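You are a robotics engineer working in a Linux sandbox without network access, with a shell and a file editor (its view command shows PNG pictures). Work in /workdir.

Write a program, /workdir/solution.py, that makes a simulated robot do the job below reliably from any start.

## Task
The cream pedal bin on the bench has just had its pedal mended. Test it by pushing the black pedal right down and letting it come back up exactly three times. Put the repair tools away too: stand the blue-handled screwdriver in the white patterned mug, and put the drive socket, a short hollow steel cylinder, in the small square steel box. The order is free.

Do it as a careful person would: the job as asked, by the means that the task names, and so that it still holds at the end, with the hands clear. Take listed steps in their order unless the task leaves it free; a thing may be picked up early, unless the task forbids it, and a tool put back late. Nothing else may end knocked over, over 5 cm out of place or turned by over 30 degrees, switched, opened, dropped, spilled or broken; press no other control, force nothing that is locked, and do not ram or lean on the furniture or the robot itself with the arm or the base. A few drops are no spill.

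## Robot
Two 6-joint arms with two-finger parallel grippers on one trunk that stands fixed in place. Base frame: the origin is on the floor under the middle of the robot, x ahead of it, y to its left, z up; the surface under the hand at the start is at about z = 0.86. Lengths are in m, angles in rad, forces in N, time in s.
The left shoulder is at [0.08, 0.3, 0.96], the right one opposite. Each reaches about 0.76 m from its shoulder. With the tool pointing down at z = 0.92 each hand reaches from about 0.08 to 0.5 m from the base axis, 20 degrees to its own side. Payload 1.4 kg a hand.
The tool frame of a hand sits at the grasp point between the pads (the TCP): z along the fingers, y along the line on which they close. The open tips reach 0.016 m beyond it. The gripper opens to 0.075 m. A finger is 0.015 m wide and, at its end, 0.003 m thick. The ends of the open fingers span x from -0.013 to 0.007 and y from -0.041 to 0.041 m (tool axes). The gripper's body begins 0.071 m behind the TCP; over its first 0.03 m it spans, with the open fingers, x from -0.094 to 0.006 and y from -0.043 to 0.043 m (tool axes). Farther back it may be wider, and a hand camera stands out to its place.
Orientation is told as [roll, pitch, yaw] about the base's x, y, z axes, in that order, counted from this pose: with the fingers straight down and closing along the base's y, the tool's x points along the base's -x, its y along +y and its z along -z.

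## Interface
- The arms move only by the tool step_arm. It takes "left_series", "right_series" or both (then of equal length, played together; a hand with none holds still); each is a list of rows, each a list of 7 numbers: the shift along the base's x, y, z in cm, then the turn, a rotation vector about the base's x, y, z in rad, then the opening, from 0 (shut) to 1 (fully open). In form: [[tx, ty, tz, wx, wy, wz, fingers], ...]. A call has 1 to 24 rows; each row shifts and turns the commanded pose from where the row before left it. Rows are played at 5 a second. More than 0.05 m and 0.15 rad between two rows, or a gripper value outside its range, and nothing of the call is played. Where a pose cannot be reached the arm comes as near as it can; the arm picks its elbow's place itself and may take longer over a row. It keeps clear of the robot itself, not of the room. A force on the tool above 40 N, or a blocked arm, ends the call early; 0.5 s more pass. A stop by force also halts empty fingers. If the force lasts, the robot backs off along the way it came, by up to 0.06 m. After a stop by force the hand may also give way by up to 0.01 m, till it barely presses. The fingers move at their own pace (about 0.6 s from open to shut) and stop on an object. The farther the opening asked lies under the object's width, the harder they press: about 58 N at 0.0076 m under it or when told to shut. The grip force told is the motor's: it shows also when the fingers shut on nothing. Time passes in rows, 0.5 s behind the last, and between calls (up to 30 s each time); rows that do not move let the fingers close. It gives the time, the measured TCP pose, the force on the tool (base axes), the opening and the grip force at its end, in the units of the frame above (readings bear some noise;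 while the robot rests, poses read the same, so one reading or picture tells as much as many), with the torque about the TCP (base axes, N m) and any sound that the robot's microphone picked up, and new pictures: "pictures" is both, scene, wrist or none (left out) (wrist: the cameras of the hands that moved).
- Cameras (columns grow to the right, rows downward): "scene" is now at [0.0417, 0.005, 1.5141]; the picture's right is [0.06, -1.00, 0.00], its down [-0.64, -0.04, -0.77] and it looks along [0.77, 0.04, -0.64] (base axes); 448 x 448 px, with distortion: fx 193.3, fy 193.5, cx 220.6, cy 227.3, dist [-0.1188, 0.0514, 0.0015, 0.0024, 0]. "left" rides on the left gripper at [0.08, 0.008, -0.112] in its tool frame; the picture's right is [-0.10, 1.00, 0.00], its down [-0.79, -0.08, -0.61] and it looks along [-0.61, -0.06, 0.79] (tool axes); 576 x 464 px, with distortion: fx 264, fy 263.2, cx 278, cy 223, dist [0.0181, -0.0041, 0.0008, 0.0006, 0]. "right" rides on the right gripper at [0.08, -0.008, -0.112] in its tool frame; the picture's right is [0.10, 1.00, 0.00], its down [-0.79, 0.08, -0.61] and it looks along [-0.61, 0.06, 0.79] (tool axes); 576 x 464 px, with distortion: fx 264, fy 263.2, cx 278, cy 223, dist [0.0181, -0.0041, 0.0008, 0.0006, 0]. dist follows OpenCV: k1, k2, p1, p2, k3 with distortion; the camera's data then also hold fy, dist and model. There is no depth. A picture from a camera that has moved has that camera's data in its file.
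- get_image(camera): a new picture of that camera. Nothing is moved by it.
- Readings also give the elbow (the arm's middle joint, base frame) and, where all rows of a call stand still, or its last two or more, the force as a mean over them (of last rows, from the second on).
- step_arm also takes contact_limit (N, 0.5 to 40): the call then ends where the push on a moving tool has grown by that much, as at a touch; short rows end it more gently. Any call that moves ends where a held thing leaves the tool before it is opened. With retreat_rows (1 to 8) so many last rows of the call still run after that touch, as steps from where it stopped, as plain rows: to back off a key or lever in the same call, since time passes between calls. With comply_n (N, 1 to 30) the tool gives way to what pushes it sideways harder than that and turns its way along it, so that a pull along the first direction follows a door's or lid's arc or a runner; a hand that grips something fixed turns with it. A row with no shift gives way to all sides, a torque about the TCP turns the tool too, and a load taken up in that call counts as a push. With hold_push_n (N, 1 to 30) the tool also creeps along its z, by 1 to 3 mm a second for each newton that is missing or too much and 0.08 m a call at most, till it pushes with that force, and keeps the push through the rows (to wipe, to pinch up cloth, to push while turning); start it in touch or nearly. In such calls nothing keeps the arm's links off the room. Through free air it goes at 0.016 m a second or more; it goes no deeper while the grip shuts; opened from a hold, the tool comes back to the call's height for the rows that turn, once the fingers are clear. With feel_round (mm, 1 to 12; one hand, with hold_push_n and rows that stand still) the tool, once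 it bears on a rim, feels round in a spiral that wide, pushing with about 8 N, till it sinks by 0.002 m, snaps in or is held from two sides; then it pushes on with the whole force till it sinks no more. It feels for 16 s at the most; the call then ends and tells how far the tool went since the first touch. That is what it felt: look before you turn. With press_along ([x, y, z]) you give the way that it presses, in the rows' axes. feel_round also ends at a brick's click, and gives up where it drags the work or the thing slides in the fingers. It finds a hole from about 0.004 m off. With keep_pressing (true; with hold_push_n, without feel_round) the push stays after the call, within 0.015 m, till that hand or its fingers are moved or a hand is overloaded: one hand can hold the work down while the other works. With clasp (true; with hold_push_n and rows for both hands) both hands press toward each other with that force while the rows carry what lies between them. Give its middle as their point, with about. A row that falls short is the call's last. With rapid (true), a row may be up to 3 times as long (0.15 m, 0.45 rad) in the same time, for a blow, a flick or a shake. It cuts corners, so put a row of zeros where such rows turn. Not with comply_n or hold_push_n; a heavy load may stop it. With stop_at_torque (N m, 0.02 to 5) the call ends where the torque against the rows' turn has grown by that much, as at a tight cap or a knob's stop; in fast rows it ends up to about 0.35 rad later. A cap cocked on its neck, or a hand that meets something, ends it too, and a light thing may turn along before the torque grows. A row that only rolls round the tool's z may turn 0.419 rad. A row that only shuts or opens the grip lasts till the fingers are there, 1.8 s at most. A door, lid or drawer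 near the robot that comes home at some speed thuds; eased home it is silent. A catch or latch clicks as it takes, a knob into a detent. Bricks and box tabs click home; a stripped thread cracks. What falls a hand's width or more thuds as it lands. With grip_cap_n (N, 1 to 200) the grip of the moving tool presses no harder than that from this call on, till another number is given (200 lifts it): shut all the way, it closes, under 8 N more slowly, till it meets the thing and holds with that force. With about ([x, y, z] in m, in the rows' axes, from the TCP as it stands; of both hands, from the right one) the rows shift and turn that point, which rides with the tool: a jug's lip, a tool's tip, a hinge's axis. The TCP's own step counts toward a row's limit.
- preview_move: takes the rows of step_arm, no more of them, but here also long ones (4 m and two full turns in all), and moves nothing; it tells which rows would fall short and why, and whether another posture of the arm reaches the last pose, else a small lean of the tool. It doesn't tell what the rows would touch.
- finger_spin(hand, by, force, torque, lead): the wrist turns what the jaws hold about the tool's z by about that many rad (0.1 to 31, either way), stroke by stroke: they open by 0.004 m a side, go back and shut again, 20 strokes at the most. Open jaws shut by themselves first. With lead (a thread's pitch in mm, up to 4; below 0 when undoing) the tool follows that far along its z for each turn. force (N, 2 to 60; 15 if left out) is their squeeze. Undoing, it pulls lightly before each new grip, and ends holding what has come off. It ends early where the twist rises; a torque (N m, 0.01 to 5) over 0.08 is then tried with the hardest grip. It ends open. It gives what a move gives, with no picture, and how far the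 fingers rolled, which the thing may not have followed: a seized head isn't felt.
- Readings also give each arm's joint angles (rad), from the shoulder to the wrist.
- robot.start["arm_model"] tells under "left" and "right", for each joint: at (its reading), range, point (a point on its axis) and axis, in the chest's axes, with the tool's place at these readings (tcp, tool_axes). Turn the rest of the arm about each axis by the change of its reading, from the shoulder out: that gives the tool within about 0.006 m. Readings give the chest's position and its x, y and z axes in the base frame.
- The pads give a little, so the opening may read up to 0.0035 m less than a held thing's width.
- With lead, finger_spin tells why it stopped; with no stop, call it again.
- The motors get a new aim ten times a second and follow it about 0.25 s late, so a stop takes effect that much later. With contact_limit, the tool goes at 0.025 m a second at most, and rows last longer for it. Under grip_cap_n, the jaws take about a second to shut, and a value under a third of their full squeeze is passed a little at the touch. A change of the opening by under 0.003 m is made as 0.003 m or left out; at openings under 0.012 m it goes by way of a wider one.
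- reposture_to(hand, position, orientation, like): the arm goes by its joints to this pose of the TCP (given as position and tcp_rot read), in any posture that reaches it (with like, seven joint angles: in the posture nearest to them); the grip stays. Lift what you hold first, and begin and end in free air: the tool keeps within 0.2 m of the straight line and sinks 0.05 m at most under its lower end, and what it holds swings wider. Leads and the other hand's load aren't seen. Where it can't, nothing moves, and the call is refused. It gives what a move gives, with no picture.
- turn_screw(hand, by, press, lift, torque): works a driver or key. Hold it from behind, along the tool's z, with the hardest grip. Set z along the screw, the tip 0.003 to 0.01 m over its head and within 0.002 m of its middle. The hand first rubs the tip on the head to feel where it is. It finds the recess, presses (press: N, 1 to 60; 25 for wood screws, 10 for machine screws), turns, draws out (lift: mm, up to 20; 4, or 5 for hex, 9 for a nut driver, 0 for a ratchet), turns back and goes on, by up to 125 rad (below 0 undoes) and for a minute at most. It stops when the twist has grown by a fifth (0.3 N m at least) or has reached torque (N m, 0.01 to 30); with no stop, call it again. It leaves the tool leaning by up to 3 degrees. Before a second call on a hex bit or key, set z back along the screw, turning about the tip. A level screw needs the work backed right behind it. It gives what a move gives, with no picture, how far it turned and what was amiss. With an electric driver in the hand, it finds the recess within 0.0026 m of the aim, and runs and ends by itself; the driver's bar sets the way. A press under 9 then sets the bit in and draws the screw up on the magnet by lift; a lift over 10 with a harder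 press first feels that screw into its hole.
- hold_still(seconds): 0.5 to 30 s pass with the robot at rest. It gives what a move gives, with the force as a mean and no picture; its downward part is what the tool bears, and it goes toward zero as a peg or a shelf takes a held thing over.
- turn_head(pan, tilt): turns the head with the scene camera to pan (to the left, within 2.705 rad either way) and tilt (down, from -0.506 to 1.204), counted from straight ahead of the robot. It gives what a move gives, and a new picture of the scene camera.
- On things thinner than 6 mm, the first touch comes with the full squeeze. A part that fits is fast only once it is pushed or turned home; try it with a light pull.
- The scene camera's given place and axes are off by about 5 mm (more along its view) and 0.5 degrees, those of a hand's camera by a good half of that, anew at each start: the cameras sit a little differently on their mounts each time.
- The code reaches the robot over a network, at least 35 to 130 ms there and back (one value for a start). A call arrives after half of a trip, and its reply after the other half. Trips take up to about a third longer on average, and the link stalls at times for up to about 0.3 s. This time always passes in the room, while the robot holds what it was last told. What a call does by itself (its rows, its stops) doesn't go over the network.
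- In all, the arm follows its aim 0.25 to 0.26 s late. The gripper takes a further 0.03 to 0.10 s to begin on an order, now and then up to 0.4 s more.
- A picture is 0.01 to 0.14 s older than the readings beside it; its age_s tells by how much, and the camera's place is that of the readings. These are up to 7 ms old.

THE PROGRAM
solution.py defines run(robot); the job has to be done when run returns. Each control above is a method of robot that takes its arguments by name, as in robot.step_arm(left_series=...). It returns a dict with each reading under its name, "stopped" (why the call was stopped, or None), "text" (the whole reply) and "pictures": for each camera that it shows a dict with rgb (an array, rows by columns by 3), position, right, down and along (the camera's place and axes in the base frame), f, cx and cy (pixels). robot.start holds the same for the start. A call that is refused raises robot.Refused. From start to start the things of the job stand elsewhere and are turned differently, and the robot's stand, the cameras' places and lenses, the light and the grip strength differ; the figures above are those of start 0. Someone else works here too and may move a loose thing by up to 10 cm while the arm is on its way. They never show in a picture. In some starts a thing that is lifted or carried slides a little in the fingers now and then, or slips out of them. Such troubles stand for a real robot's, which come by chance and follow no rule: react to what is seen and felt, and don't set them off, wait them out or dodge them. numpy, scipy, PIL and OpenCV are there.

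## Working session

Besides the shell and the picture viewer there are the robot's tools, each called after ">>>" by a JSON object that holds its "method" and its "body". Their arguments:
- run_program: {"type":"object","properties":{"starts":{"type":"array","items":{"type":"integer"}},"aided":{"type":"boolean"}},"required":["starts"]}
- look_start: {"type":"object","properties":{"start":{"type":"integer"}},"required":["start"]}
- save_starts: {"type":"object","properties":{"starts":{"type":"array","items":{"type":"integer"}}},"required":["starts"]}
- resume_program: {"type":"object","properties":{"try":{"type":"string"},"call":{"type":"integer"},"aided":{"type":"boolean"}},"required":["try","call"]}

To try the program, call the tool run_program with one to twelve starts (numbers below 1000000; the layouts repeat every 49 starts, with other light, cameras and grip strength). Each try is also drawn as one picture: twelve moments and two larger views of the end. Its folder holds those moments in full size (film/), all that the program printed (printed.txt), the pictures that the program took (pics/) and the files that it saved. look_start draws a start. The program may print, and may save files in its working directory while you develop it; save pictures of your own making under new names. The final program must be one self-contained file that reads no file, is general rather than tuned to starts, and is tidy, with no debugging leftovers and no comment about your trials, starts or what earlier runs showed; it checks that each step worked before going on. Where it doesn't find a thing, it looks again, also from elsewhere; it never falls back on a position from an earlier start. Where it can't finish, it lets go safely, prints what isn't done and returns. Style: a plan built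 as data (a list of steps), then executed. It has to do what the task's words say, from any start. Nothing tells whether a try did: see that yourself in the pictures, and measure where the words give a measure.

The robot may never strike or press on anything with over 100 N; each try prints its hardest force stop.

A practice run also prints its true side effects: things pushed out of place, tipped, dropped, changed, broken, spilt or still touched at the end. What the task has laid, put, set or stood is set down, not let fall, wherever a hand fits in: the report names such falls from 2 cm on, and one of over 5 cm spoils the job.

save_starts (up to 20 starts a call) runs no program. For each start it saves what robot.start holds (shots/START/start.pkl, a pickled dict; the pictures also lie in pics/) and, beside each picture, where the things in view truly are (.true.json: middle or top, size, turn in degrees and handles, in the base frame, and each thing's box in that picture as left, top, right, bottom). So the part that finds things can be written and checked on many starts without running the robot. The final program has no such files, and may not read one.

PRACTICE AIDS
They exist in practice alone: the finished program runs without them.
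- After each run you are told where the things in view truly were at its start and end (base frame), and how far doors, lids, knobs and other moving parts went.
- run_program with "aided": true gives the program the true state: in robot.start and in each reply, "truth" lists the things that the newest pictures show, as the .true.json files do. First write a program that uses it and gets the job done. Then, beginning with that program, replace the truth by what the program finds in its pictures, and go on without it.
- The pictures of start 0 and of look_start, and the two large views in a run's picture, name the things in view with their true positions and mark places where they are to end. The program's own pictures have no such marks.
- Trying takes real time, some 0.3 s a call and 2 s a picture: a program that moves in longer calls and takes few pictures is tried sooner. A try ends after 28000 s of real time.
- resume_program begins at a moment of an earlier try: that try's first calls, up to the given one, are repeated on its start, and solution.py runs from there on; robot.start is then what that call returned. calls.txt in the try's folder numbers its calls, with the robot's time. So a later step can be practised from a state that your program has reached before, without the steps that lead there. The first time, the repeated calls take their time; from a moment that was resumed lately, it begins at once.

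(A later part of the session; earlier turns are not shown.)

```bash
cd /workdir; cat > /workdir/dump.py <<'E'
import json,pickle,glob
for s in range(60):
    T={}
    for c in ['scene','left','right']:
        for t in json.load(open(f'shots/{s}/pics/000_{c}.true.json'))['things']:
            if 'centre' in t: T[t['name']]=t
    d=pickle.load(open(f'shots/{s}/start.pkl','rb'))
    o=f"{s:2d} "
    for n,t in T.items():
        o+=f"| {n[-11:]} {t['centre']} {t.get('yaw','')} "
        if n=='pedal': o+=f"ax{t['axis'][:2]} so{t['shut_open']}"
    print(o)
E
python3 dump.py
```

```text
 0 | pedal [0.618, 0.05, 0.899]  ax[0.0, -1.0] so[0.0, 6.0]| screwdriver [0.529, 0.141, 0.873] 16.0 | rive socket [0.387, -0.068, 0.875] 139.0 | el back box [0.458, -0.152, 0.872] 125.0 | voltage pen [0.679, -0.288, 0.87] 85.0 | tterned mug [0.76, 0.32, 0.913] 80.0 
 1 | pedal [0.64, -0.05, 0.899]  ax[0.0, -1.0] so[0.0, 6.0]| screwdriver [0.405, 0.162, 0.873] -134.0 | rive socket [0.465, -0.283, 0.875] 54.0 | el back box [0.625, -0.297, 0.872] -166.0 | stud finder [0.41, 0.57, 0.874] -80.0 | voltage pen [0.701, -0.388, 0.87] 85.0 | tterned mug [0.713, 0.136, 0.913] 5.0 
 2 | pedal [0.65, 0.043, 0.899]  ax[0.0, -1.0] so[0.0, 6.0]| screwdriver [0.466, 0.231, 0.873] -98.0 | rive socket [0.533, -0.101, 0.875] 157.0 | tterned mug [0.619, 0.263, 0.913] -76.0 | nder switch [0.558, 0.52, 0.893]  | stud finder [0.56, 0.52, 0.874] -80.0 | voltage pen [0.711, -0.295, 0.87] 85.0 | el back box [0.698, -0.158, 0.872] -35.0 
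 3 | pedal [0.6, 0.071, 0.899]  ax[0.0, -1.0] so[0.0, 6.0]| screwdriver [0.459, 0.23, 0.873] 127.0 | rive socket [0.481, -0.124, 0.875] 79.0 | el back box [0.486, -0.214, 0.872] -176.0 | tterned mug [0.557, 0.424, 0.913] 77.0 | voltage pen [0.661, -0.267, 0.87] 85.0 | stud finder [0.51, 0.57, 0.874] -80.0 | pedal bin [0.75, 0.071, 1.032] -90.0 
 4 | pedal [0.6, -0.068, 0.899]  ax[0.0, -1.0] so[0.0, 6.0]| screwdriver [0.449, 0.048, 0.873] -66.0 | rive socket [0.524, -0.113, 0.875] 37.0 | el back box [0.535, -0.407, 0.872] -102.0 | stud finder [0.51, 0.52, 0.874] -80.0 | voltage pen [0.661, -0.406, 0.87] 85.0 |  pen switch [0.656, -0.459, 0.884]  | tterned mug [0.735, 0.195, 0.913] 162.0 | pedal bin [0.75, -0.068, 1.032] -90.0 
 5 | pedal [0.622, -0.15, 0.899]  ax[0.0, -1.0] so[0.0, 6.0]| screwdriver [0.439, 0.17, 0.873] -41.0 | rive socket [0.5, -0.313, 0.875] 62.0 | nder switch [0.408, 0.47, 0.893]  | stud finder [0.41, 0.47, 0.874] -80.0 | el back box [0.708, -0.346, 0.872] -153.0 | tterned mug [0.595, 0.037, 0.913] 2.0 | voltage pen [0.683, -0.488, 0.87] 85.0 |  pen switch [0.678, -0.541, 0.884]  | pedal bin [0.772, -0.15, 1.032] -90.0 
 6 | pedal [0.6, -0.098, 0.899]  ax[0.0, -1.0] so[0.0, 6.0]| screwdriver [0.502, 0.055, 0.873] -171.0 | rive socket [0.462, -0.345, 0.875] 160.0 | el back box [0.55, -0.3, 0.872] -166.0 | tterned mug [0.626, 0.171, 0.913] 51.0 | stud finder [0.51, 0.57, 0.874] -80.0 | voltage pen [0.661, -0.436, 0.87] 85.0 |  pen switch [0.656, -0.489, 0.884]  | pedal bin [0.75, -0.098, 1.032] -90.0 
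 7 | pedal [0.669, -0.05, 0.899]  ax[0.0, -1.0] so[0.0, 6.0]| screwdriver [0.585, 0.156, 0.873] -116.0 | rive socket [0.455, -0.108, 0.875] 178.0 | el back box [0.625, -0.397, 0.872] 132.0 | stud finder [0.51, 0.57, 0.874] -80.0 | tterned mug [0.721, 0.172, 0.913] -20.0 | voltage pen [0.73, -0.388, 0.87] 85.0 
 8 | pedal [0.65, -0.162, 0.899]  ax[0.0, -1.0] so[0.0, 6.0]| screwdriver [0.555, -0.067, 0.873] 11.0 | rive socket [0.619, -0.362, 0.875] 10.0 | el back box [0.489, -0.457, 0.872] 179.0 | nder switch [0.558, 0.52, 0.893]  | stud finder [0.56, 0.52, 0.874] -80.0 | tterned mug [0.744, 0.147, 0.913] -85.0 | voltage pen [0.711, -0.5, 0.87] 85.0 |  pen switch [0.706, -0.553, 0.884]  | pedal bin [0.8, -0.162, 1.032] -90.0 
 9 | pedal [0.6, -0.042, 0.899]  ax[0.0, -1.0] so[0.0, 6.0]| screwdriver [0.422, 0.263, 0.873] 105.0 | rive socket [0.422, -0.104, 0.875] 17.0 | el back box [0.539, -0.221, 0.872] -135.0 | voltage pen [0.661, -0.38, 0.87] 85.0 |  pen switch [0.656, -0.433, 0.884]  | tterned mug [0.656, 0.284, 0.913] -20.0 | pedal bin [0.75, -0.042, 1.032] -90.0 
10 | pedal [0.6, -0.001, 0.899]  ax[0.0, -1.0] so[0.0, 6.0]| screwdriver [0.55, 0.13, 0.873] 61.0 | rive socket [0.545, -0.041, 0.875] -116.0 | tterned mug [0.539, 0.313, 0.913] -128.0 | el back box [0.595, -0.248, 0.872] -179.0 | voltage pen [0.661, -0.339, 0.87] 85.0 | stud finder [0.51, 0.57, 0.874] -80.0 
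11 | pedal [0.6, 0.014, 0.899]  ax[0.0, -1.0] so[0.0, 6.0]| screwdriver [0.457, 0.154, 0.873] -11.0 | rive socket [0.434, -0.036, 0.875] -180.0 | el back box [0.462, -0.159, 0.872] -101.0 | voltage pen [0.661, -0.324, 0.87] 85.0 | tterned mug [0.726, 0.311, 0.913] -58.0 
12 | pedal [0.6, 0.13, 0.899]  ax[0.0, -1.0] so[0.0, 6.0]| screwdriver [0.5, 0.248, 0.873] -171.0 | rive socket [0.614, -0.027, 0.875] 91.0 | tterned mug [0.603, 0.446, 0.913] 91.0 | voltage pen [0.661, -0.208, 0.87] 85.0 | el back box [0.486, 0.013, 0.872] 61.0 | pedal bin [0.75, 0.13, 1.032] -90.0 
13 | pedal [0.6, 0.07, 0.899]  ax[0.0, -1.0] so[0.0, 6.0]| screwdriver [0.465, 0.305, 0.873] 101.0 | rive socket [0.53, -0.054, 0.875] 100.0 | tterned mug [0.57, 0.294, 0.913] 77.0 | el back box [0.491, -0.139, 0.872] 152.0 | voltage pen [0.661, -0.268, 0.87] 85.0 | stud finder [0.51, 0.57, 0.874] -80.0 | pedal bin [0.75, 0.07, 1.032] -90.0 
14 | pedal [0.6, -0.137, 0.899]  ax[0.0, -1.0] so[0.0, 6.0]| screwdriver [0.459, 0.032, 0.873] 55.0 | rive socket [0.524, -0.203, 0.875] -49.0 | el back box [0.516, -0.462, 0.872] -155.0 | stud finder [0.51, 0.57, 0.874] -80.0 | voltage pen [0.661, -0.475, 0.87] 85.0 | tterned mug [0.659, 0.118, 0.913] 131.0 |  pen switch [0.656, -0.528, 0.884]  | pedal bin [0.75, -0.137, 1.032] -90.0 
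15 | pedal [0.65, -0.081, 0.899]  ax[0.0, -1.0] so[0.0, 6.0]| screwdriver [0.558, 0.104, 0.873] 16.0 | rive socket [0.538, -0.078, 0.875] -76.0 | el back box [0.612, -0.352, 0.872] 6.0 | tterned mug [0.654, 0.254, 0.913] 13.0 | voltage pen [0.711, -0.419, 0.87] 85.0 |  pen switch [0.706, -0.472, 0.884]  | stud finder [0.56, 0.62, 0.874] -80.0 
16 | pedal [0.642, -0.05, 0.899]  ax[0.0, -1.0] so[0.0, 6.0]| screwdriver [0.551, 0.205, 0.873] 128.0 | rive socket [0.524, -0.268, 0.875] -51.0 | el back box [0.536, -0.192, 0.872] 98.0 | voltage pen [0.703, -0.388, 0.87] 85.0 |  pen switch [0.698, -0.441, 0.884]  | tterned mug [0.732, 0.192, 0.913] 27.0 | stud finder [0.61, 0.57, 0.874] -80.0 
17 | pedal [0.644, 0.15, 0.899]  ax[0.0, -1.0] so[0.0, 6.0]| screwdriver [0.519, 0.317, 0.873] 169.0 | rive socket [0.567, 0.029, 0.875] 86.0 | el back box [0.571, -0.13, 0.872] -30.0 | voltage pen [0.705, -0.188, 0.87] 85.0 | tterned mug [0.779, 0.38, 0.913] 61.0 | pedal bin [0.794, 0.15, 1.032] -90.0 
18 | pedal [0.645, 0.0, 0.899]  ax[0.0, -1.0] so[0.0, 6.0]| screwdriver [0.497, 0.085, 0.873] 164.0 | rive socket [0.451, -0.211, 0.875] 80.0 | el back box [0.544, -0.27, 0.872] -83.0 | tterned mug [0.599, 0.261, 0.913] 0.0 | voltage pen [0.706, -0.338, 0.87] 85.0 
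19 | pedal [0.75, -0.037, 0.899]  ax[0.0, -1.0] so[0.0, 6.0]| screwdriver [0.578, 0.166, 0.873] 114.0 | rive socket [0.68, -0.014, 0.875] 146.0 | el back box [0.582, -0.279, 0.872] 85.0 | tterned mug [0.643, 0.345, 0.913] 102.0 | stud finder [0.66, 0.62, 0.874] -80.0 | voltage pen [0.811, -0.375, 0.87] 85.0 |  pen switch [0.806, -0.428, 0.884]  
20 | pedal [0.6, 0.012, 0.899]  ax[0.0, -1.0] so[0.0, 6.0]| screwdriver [0.451, 0.199, 0.873] 96.0 | rive socket [0.478, -0.123, 0.875] -51.0 | el back box [0.58, -0.297, 0.872] -79.0 | tterned mug [0.62, 0.315, 0.913] 125.0 | voltage pen [0.661, -0.326, 0.87] 85.0 | stud finder [0.51, 0.57, 0.874] -80.0 
21 | pedal [0.609, 0.05, 0.899]  ax[0.0, -1.0] so[0.0, 6.0]| screwdriver [0.453, 0.251, 0.873] 48.0 | rive socket [0.549, -0.184, 0.875] 104.0 | el back box [0.49, -0.285, 0.872] -169.0 | voltage pen [0.67, -0.288, 0.87] 85.0 | tterned mug [0.746, 0.337, 0.913] -159.0 | pedal bin [0.759, 0.05, 1.032] -90.0 
22 | pedal [0.55, 0.089, 0.899]  ax[0.0, -1.0] so[0.0, 6.0]| screwdriver [0.451, 0.249, 0.873] 82.0 | rive socket [0.378, 0.05, 0.875] -136.0 | voltage pen [0.611, -0.249, 0.87] 85.0 | tterned mug [0.62, 0.345, 0.913] 129.0 | el back box [0.469, -0.038, 0.872] 73.0 | stud finder [0.46, 0.57, 0.874] -80.0 | pedal bin [0.7, 0.089, 1.032] -90.0 
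23 | pedal [0.6, -0.122, 0.899]  ax[0.0, -1.0] so[0.0, 6.0]| screwdriver [0.426, 0.097, 0.873] 73.0 | rive socket [0.428, -0.177, 0.875] -52.0 | el back box [0.465, -0.33, 0.872] -23.0 | tterned mug [0.602, 0.174, 0.913] -20.0 | stud finder [0.51, 0.57, 0.874] -80.0 | voltage pen [0.661, -0.46, 0.87] 85.0 |  pen switch [0.656, -0.513, 0.884]  
24 | pedal [0.631, 0.05, 0.899]  ax[0.0, -1.0] so[0.0, 6.0]| screwdriver [0.453, 0.176, 0.873] -104.0 | rive socket [0.414, -0.039, 0.875] -145.0 | el back box [0.611, -0.228, 0.872] 11.0 | tterned mug [0.654, 0.262, 0.913] 112.0 | voltage pen [0.692, -0.288, 0.87] 85.0 
25 | pedal [0.663, -0.05, 0.899]  ax[0.0, -1.0] so[0.0, 6.0]| screwdriver [0.453, 0.272, 0.873] -58.0 | rive socket [0.581, -0.072, 0.875] 3.0 | el back box [0.691, -0.237, 0.872] 1.0 | voltage pen [0.724, -0.388, 0.87] 85.0 | stud finder [0.51, 0.57, 0.874] -80.0 |  pen switch [0.719, -0.441, 0.884]  | tterned mug [0.689, 0.345, 0.913] 10.0 
26 | pedal [0.449, 0.47, 0.899]  ax[0.71, -0.71] so[0.0, 6.0]| screwdriver [0.233, 0.498, 0.873] -150.0 | rive socket [0.484, 0.337, 0.875] 130.0 | tterned mug [0.307, 0.754, 0.913] -51.0 | nder switch [-0.008, 0.798, 0.893]  | stud finder [-0.007, 0.799, 0.874] -35.0 | pedal bin [0.555, 0.576, 1.032] -45.0 
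27 | pedal [0.465, -0.536, 0.899]  ax[-0.71, -0.71] so[0.0, 6.0]| screwdriver [0.561, -0.176, 0.873] 21.0 | rive socket [0.406, -0.431, 0.875] -83.0 | el back box [0.319, -0.657, 0.872] -131.0 | voltage pen [0.27, -0.818, 0.87] 40.0 | pedal bin [0.571, -0.642, 1.032] -135.0 
28 | pedal [0.635, -0.05, 0.899]  ax[0.0, -1.0] so[0.0, 6.0]| screwdriver [0.469, 0.124, 0.873] -178.0 | rive socket [0.62, -0.149, 0.875] -35.0 | el back box [0.536, -0.268, 0.872] 165.0 | tterned mug [0.514, 0.262, 0.913] 169.0 | stud finder [0.46, 0.57, 0.874] -80.0 | voltage pen [0.696, -0.388, 0.87] 85.0 
29 | pedal [0.672, 0.0, 0.899]  ax[0.0, -1.0] so[0.0, 6.0]| screwdriver [0.416, 0.196, 0.873] -75.0 | rive socket [0.556, -0.061, 0.875] 57.0 | el back box [0.628, -0.237, 0.872] 83.0 | voltage pen [0.733, -0.338, 0.87] 85.0 | tterned mug [0.747, 0.276, 0.913] -137.0 
30 | pedal [0.559, 0.05, 0.899]  ax[0.0, -1.0] so[0.0, 6.0]| screwdriver [0.448, 0.214, 0.873] -142.0 | rive socket [0.424, -0.037, 0.875] 86.0 | el back box [0.512, -0.151, 0.872] -24.0 | voltage pen [0.62, -0.288, 0.87] 85.0 | tterned mug [0.697, 0.277, 0.913] 18.0 | pedal bin [0.709, 0.05, 1.032] -90.0 
31 | pedal [0.6, -0.028, 0.899]  ax[0.0, -1.0] so[0.0, 6.0]| screwdriver [0.468, 0.279, 0.873] -14.0 | rive socket [0.545, -0.066, 0.875] 63.0 | el back box [0.538, -0.366, 0.872] -43.0 | tterned mug [0.53, 0.15, 0.913] 117.0 | stud finder [0.51, 0.52, 0.874] -80.0 | voltage pen [0.661, -0.366, 0.87] 85.0 | pedal bin [0.75, -0.028, 1.032] -90.0 
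32 | pedal [0.6, 0.004, 0.899]  ax[0.0, -1.0] so[0.0, 6.0]| screwdriver [0.433, 0.204, 0.873] -94.0 | rive socket [0.412, 0.006, 0.875] 36.0 | el back box [0.488, -0.201, 0.872] -8.0 | tterned mug [0.535, 0.294, 0.913] 96.0 | voltage pen [0.661, -0.334, 0.87] 85.0 | stud finder [0.51, 0.57, 0.874] -80.0 
33 | pedal [0.484, -0.554, 0.899]  ax[-0.71, -0.71] so[0.0, 6.0]| screwdriver [0.472, -0.269, 0.873] -118.0 | rive socket [0.234, -0.566, 0.875] 23.0 | el back box [0.394, -0.746, 0.872] 115.0 | voltage pen [0.288, -0.836, 0.87] 40.0 | pedal bin [0.59, -0.66, 1.032] -135.0 
34 | pedal [0.527, -0.05, 0.899]  ax[0.0, -1.0] so[0.0, 6.0]| screwdriver [0.457, 0.072, 0.873] -90.0 | rive socket [0.425, -0.127, 0.875] 61.0 | el back box [0.487, -0.249, 0.872] 92.0 | tterned mug [0.591, 0.323, 0.913] 66.0 | voltage pen [0.588, -0.388, 0.87] 85.0 | stud finder [0.51, 0.57, 0.874] -80.0 | pedal bin [0.677, -0.05, 1.032] -90.0 
35 | pedal [0.677, -0.05, 0.899]  ax[0.0, -1.0] so[0.0, 6.0]| screwdriver [0.597, 0.3, 0.873] 67.0 | rive socket [0.447, -0.073, 0.875] -62.0 | el back box [0.666, -0.24, 0.872] 33.0 | voltage pen [0.738, -0.388, 0.87] 85.0 |  pen switch [0.733, -0.441, 0.884]  | tterned mug [0.795, 0.295, 0.913] -3.0 
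36 | pedal [0.686, -0.1, 0.899]  ax[0.0, -1.0] so[0.0, 6.0]| screwdriver [0.45, 0.077, 0.873] -118.0 | rive socket [0.573, -0.158, 0.875] 83.0 | el back box [0.595, -0.345, 0.872] 166.0 | nder switch [0.508, 0.52, 0.893]  | stud finder [0.51, 0.52, 0.874] -80.0 | tterned mug [0.716, 0.143, 0.913] -77.0 | voltage pen [0.747, -0.438, 0.87] 85.0 |  pen switch [0.742, -0.491, 0.884]  
37 | pedal [0.688, -0.15, 0.899]  ax[0.0, -1.0] so[0.0, 6.0]| screwdriver [0.458, 0.079, 0.873] -114.0 | rive socket [0.506, -0.294, 0.875] -132.0 | nder switch [0.508, 0.47, 0.893]  | stud finder [0.51, 0.47, 0.874] -80.0 | el back box [0.623, -0.307, 0.872] -5.0 | tterned mug [0.788, 0.227, 0.913] 3.0 | voltage pen [0.749, -0.488, 0.87] 85.0 |  pen switch [0.744, -0.541, 0.884]  
38 | pedal [0.612, -0.05, 0.899]  ax[0.0, -1.0] so[0.0, 6.0]| screwdriver [0.478, 0.243, 0.873] -83.0 | rive socket [0.376, -0.129, 0.875] 148.0 | el back box [0.481, -0.289, 0.872] 32.0 | stud finder [0.46, 0.57, 0.874] -80.0 | voltage pen [0.673, -0.388, 0.87] 85.0 | tterned mug [0.753, 0.216, 0.913] -27.0 | pedal bin [0.762, -0.05, 1.032] -90.0 
39 | pedal [0.668, 0.05, 0.899]  ax[0.0, -1.0] so[0.0, 6.0]| screwdriver [0.535, 0.207, 0.873] 59.0 | rive socket [0.527, 0.047, 0.875] -149.0 | el back box [0.521, -0.26, 0.872] -87.0 | tterned mug [0.679, 0.293, 0.913] 79.0 | voltage pen [0.729, -0.288, 0.87] 85.0 
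40 | pedal [0.684, -0.1, 0.899]  ax[0.0, -1.0] so[0.0, 6.0]| screwdriver [0.454, 0.169, 0.873] 98.0 | rive socket [0.568, -0.051, 0.875] -41.0 | el back box [0.586, -0.276, 0.872] -28.0 | stud finder [0.51, 0.52, 0.874] -80.0 | tterned mug [0.696, 0.177, 0.913] 129.0 | voltage pen [0.745, -0.438, 0.87] 85.0 |  pen switch [0.74, -0.491, 0.884]  
41 | pedal [0.734, -0.05, 0.899]  ax[0.0, -1.0] so[0.0, 6.0]| screwdriver [0.524, 0.096, 0.873] 113.0 | rive socket [0.494, -0.146, 0.875] 103.0 | el back box [0.676, -0.378, 0.872] -155.0 | stud finder [0.51, 0.57, 0.874] -80.0 | tterned mug [0.714, 0.357, 0.913] 163.0 | voltage pen [0.795, -0.388, 0.87] 85.0 |  pen switch [0.79, -0.441, 0.884]  
42 | pedal [0.622, -0.1, 0.899]  ax[0.0, -1.0] so[0.0, 6.0]| screwdriver [0.489, 0.228, 0.873] 66.0 | rive socket [0.534, -0.164, 0.875] 110.0 | el back box [0.521, -0.357, 0.872] -118.0 | stud finder [0.46, 0.52, 0.874] -80.0 | tterned mug [0.696, 0.249, 0.913] 178.0 | voltage pen [0.683, -0.438, 0.87] 85.0 |  pen switch [0.678, -0.491, 0.884]  | pedal bin [0.772, -0.1, 1.032] -90.0 
43 | pedal [0.734, -0.05, 0.899]  ax[0.0, -1.0] so[0.0, 6.0]| screwdriver [0.531, 0.094, 0.873] 46.0 | rive socket [0.663, -0.097, 0.875] 82.0 | el back box [0.571, -0.235, 0.872] 118.0 | stud finder [0.51, 0.57, 0.874] -80.0 | tterned mug [0.73, 0.245, 0.913] 160.0 | voltage pen [0.795, -0.388, 0.87] 85.0 |  pen switch [0.79, -0.441, 0.884]  
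44 | pedal [0.363, -0.556, 0.899]  ax[-0.71, -0.71] so[0.0, 6.0]| screwdriver [0.477, -0.222, 0.873] 76.0 | rive socket [0.144, -0.536, 0.875] -58.0 | el back box [0.098, -0.704, 0.872] -172.0 | voltage pen [0.168, -0.838, 0.87] 40.0 | pedal bin [0.47, -0.662, 1.032] -135.0 | tterned mug [0.567, -0.454, 0.913] 172.0 | dal bin lid [0.469, -0.661, 1.223]  
45 | pedal [0.62, 0.05, 0.899]  ax[0.0, -1.0] so[0.0, 6.0]| screwdriver [0.476, 0.224, 0.873] 64.0 | rive socket [0.484, -0.097, 0.875] -92.0 | el back box [0.585, -0.306, 0.872] -12.0 | voltage pen [0.681, -0.288, 0.87] 85.0 | tterned mug [0.721, 0.293, 0.913] 137.0 | pedal bin [0.77, 0.05, 1.032] -90.0 
46 | pedal [0.55, 0.092, 0.899]  ax[0.0, -1.0] so[0.0, 6.0]| screwdriver [0.451, 0.291, 0.873] -77.0 | rive socket [0.501, 0.07, 0.875] 53.0 | el back box [0.463, -0.194, 0.872] 93.0 | tterned mug [0.557, 0.452, 0.913] 9.0 | voltage pen [0.611, -0.246, 0.87] 85.0 | pedal bin [0.7, 0.092, 1.032] -90.0 
47 | pedal [0.6, 0.098, 0.899]  ax[0.0, -1.0] so[0.0, 6.0]| screwdriver [0.523, 0.29, 0.873] -79.0 | rive socket [0.551, -0.012, 0.875] -147.0 | el back box [0.497, -0.204, 0.872] 86.0 | voltage pen [0.661, -0.24, 0.87] 85.0 | tterned mug [0.696, 0.354, 0.913] -134.0 | pedal bin [0.75, 0.098, 1.032] -90.0 
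48 | pedal [0.589, -0.15, 0.899]  ax[0.0, -1.0] so[0.0, 6.0]| screwdriver [0.465, 0.213, 0.873] -17.0 | rive socket [0.506, -0.273, 0.875] 91.0 | el back box [0.557, -0.353, 0.872] -178.0 | nder switch [0.408, 0.47, 0.893]  | stud finder [0.41, 0.47, 0.874] -80.0 | voltage pen [0.65, -0.488, 0.87] 85.0 |  pen switch [0.645, -0.541, 0.884]  | pedal bin [0.739, -0.15, 1.032] -90.0 | tterned mug [0.755, 0.103, 0.913] 12.0 
49 | pedal [0.618, 0.05, 0.899]  ax[0.0, -1.0] so[0.0, 6.0]| screwdriver [0.529, 0.141, 0.873] 16.0 | rive socket [0.387, -0.068, 0.875] 139.0 | el back box [0.458, -0.152, 0.872] 125.0 | voltage pen [0.679, -0.288, 0.87] 85.0 | tterned mug [0.76, 0.32, 0.913] 80.0 
50 | pedal [0.64, -0.05, 0.899]  ax[0.0, -1.0] so[0.0, 6.0]| screwdriver [0.405, 0.162, 0.873] -134.0 | rive socket [0.465, -0.283, 0.875] 54.0 | el back box [0.625, -0.297, 0.872] -166.0 | stud finder [0.41, 0.57, 0.874] -80.0 | voltage pen [0.701, -0.388, 0.87] 85.0 |  pen switch [0.696, -0.441, 0.884]  | tterned mug [0.713, 0.136, 0.913] 5.0 
51 | pedal [0.65, 0.043, 0.899]  ax[0.0, -1.0] so[0.0, 6.0]| screwdriver [0.466, 0.231, 0.873] -98.0 | rive socket [0.533, -0.101, 0.875] 157.0 | tterned mug [0.619, 0.263, 0.913] -76.0 | nder switch [0.558, 0.52, 0.893]  | stud finder [0.56, 0.52, 0.874] -80.0 | voltage pen [0.711, -0.295, 0.87] 85.0 | el back box [0.698, -0.158, 0.872] -35.0 
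52 | pedal [0.6, 0.071, 0.899]  ax[0.0, -1.0] so[0.0, 6.0]| screwdriver [0.459, 0.23, 0.873] 127.0 | rive socket [0.481, -0.124, 0.875] 79.0 | el back box [0.486, -0.214, 0.872] -176.0 | tterned mug [0.557, 0.424, 0.913] 77.0 | voltage pen [0.661, -0.267, 0.87] 85.0 | stud finder [0.51, 0.57, 0.874] -80.0 | pedal bin [0.75, 0.071, 1.032] -90.0 
53 | pedal [0.6, -0.068, 0.899]  ax[0.0, -1.0] so[0.0, 6.0]| screwdriver [0.449, 0.048, 0.873] -66.0 | rive socket [0.524, -0.113, 0.875] 37.0 | el back box [0.535, -0.407, 0.872] -102.0 | stud finder [0.51, 0.52, 0.874] -80.0 | voltage pen [0.661, -0.406, 0.87] 85.0 |  pen switch [0.656, -0.459, 0.884]  | tterned mug [0.735, 0.195, 0.913] 162.0 | pedal bin [0.75, -0.068, 1.032] -90.0 
54 | pedal [0.622, -0.15, 0.899]  ax[0.0, -1.0] so[0.0, 6.0]| screwdriver [0.439, 0.17, 0.873] -41.0 | rive socket [0.5, -0.313, 0.875] 62.0 | nder switch [0.408, 0.47, 0.893]  | stud finder [0.41, 0.47, 0.874] -80.0 | el back box [0.708, -0.346, 0.872] -153.0 | tterned mug [0.595, 0.037, 0.913] 2.0 | voltage pen [0.683, -0.488, 0.87] 85.0 |  pen switch [0.678, -0.541, 0.884]  | pedal bin [0.772, -0.15, 1.032] -90.0 
55 | pedal [0.6, -0.098, 0.899]  ax[0.0, -1.0] so[0.0, 6.0]| screwdriver [0.502, 0.055, 0.873] -171.0 | rive socket [0.462, -0.345, 0.875] 160.0 | el back box [0.55, -0.3, 0.872] -166.0 | tterned mug [0.626, 0.171, 0.913] 51.0 | stud finder [0.51, 0.57, 0.874] -80.0 | voltage pen [0.661, -0.436, 0.87] 85.0 |  pen switch [0.656, -0.489, 0.884]  | pedal bin [0.75, -0.098, 1.032] -90.0 
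56 | pedal [0.669, -0.05, 0.899]  ax[0.0, -1.0] so[0.0, 6.0]| screwdriver [0.585, 0.156, 0.873] -116.0 | rive socket [0.455, -0.108, 0.875] 178.0 | el back box [0.625, -0.397, 0.872] 132.0 | stud finder [0.51, 0.57, 0.874] -80.0 | tterned mug [0.721, 0.172, 0.913] -20.0 | voltage pen [0.73, -0.388, 0.87] 85.0 
57 | pedal [0.65, -0.162, 0.899]  ax[0.0, -1.0] so[0.0, 6.0]| screwdriver [0.555, -0.067, 0.873] 11.0 | rive socket [0.619, -0.362, 0.875] 10.0 | el back box [0.489, -0.457, 0.872] 179.0 | nder switch [0.558, 0.52, 0.893]  | stud finder [0.56, 0.52, 0.874] -80.0 | tterned mug [0.744, 0.147, 0.913] -85.0 | voltage pen [0.711, -0.5, 0.87] 85.0 |  pen switch [0.706, -0.553, 0.884]  | pedal bin [0.8, -0.162, 1.032] -90.0 
58 | pedal [0.6, -0.042, 0.899]  ax[0.0, -1.0] so[0.0, 6.0]| screwdriver [0.422, 0.263, 0.873] 105.0 | rive socket [0.422, -0.104, 0.875] 17.0 | el back box [0.539, -0.221, 0.872] -135.0 | voltage pen [0.661, -0.38, 0.87] 85.0 | tterned mug [0.656, 0.284, 0.913] -20.0 | pedal bin [0.75, -0.042, 1.032] -90.0 
59 | pedal [0.6, -0.001, 0.899]  ax[0.0, -1.0] so[0.0, 6.0]| screwdriver [0.55, 0.13, 0.873] 61.0 | rive socket [0.545, -0.041, 0.875] -116.0 | tterned mug [0.539, 0.313, 0.913] -128.0 | el back box [0.595, -0.248, 0.872] -179.0 | voltage pen [0.661, -0.339, 0.87] 85.0 | stud finder [0.51, 0.57, 0.874] -80.0 
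```

```bash
cd /workdir; mkdir -p viz; cat > sheet.py <<'E'
import pickle,sys,numpy as np,cv2
from PIL import Image
def sheet(ss,name,cam='scene',cols=4,crop=None,scale=1):
    ims=[]
    for s in ss:
        d=pickle.load(open(f'shots/{s}/start.pkl','rb'))
        im=d['pictures'][cam]['rgb'].copy()
        if crop: im=im[crop[1]:crop[3],crop[0]:crop[2]]
        im=cv2.resize(im,None,fx=scale,fy=scale,interpolation=cv2.INTER_CUBIC)
        cv2.putText(im,str(s),(5,20),0,0.7,(255,0,0),2)
        ims.append(im)
    while len(ims)%cols: ims.append(ims[0]*0)
    Image.fromarray(np.vstack([np.hstack(ims[i:i+cols]) for i in range(0,len(ims),cols)])).save(name)
if __name__=='__main__':
    sheet(range(0,12),'viz/s0.png')
    sheet([12,13,17,19,22,26,27,33,44,35,41,46],'viz/s1.png')
E
python3 sheet.py
```

```text
(no output)
```

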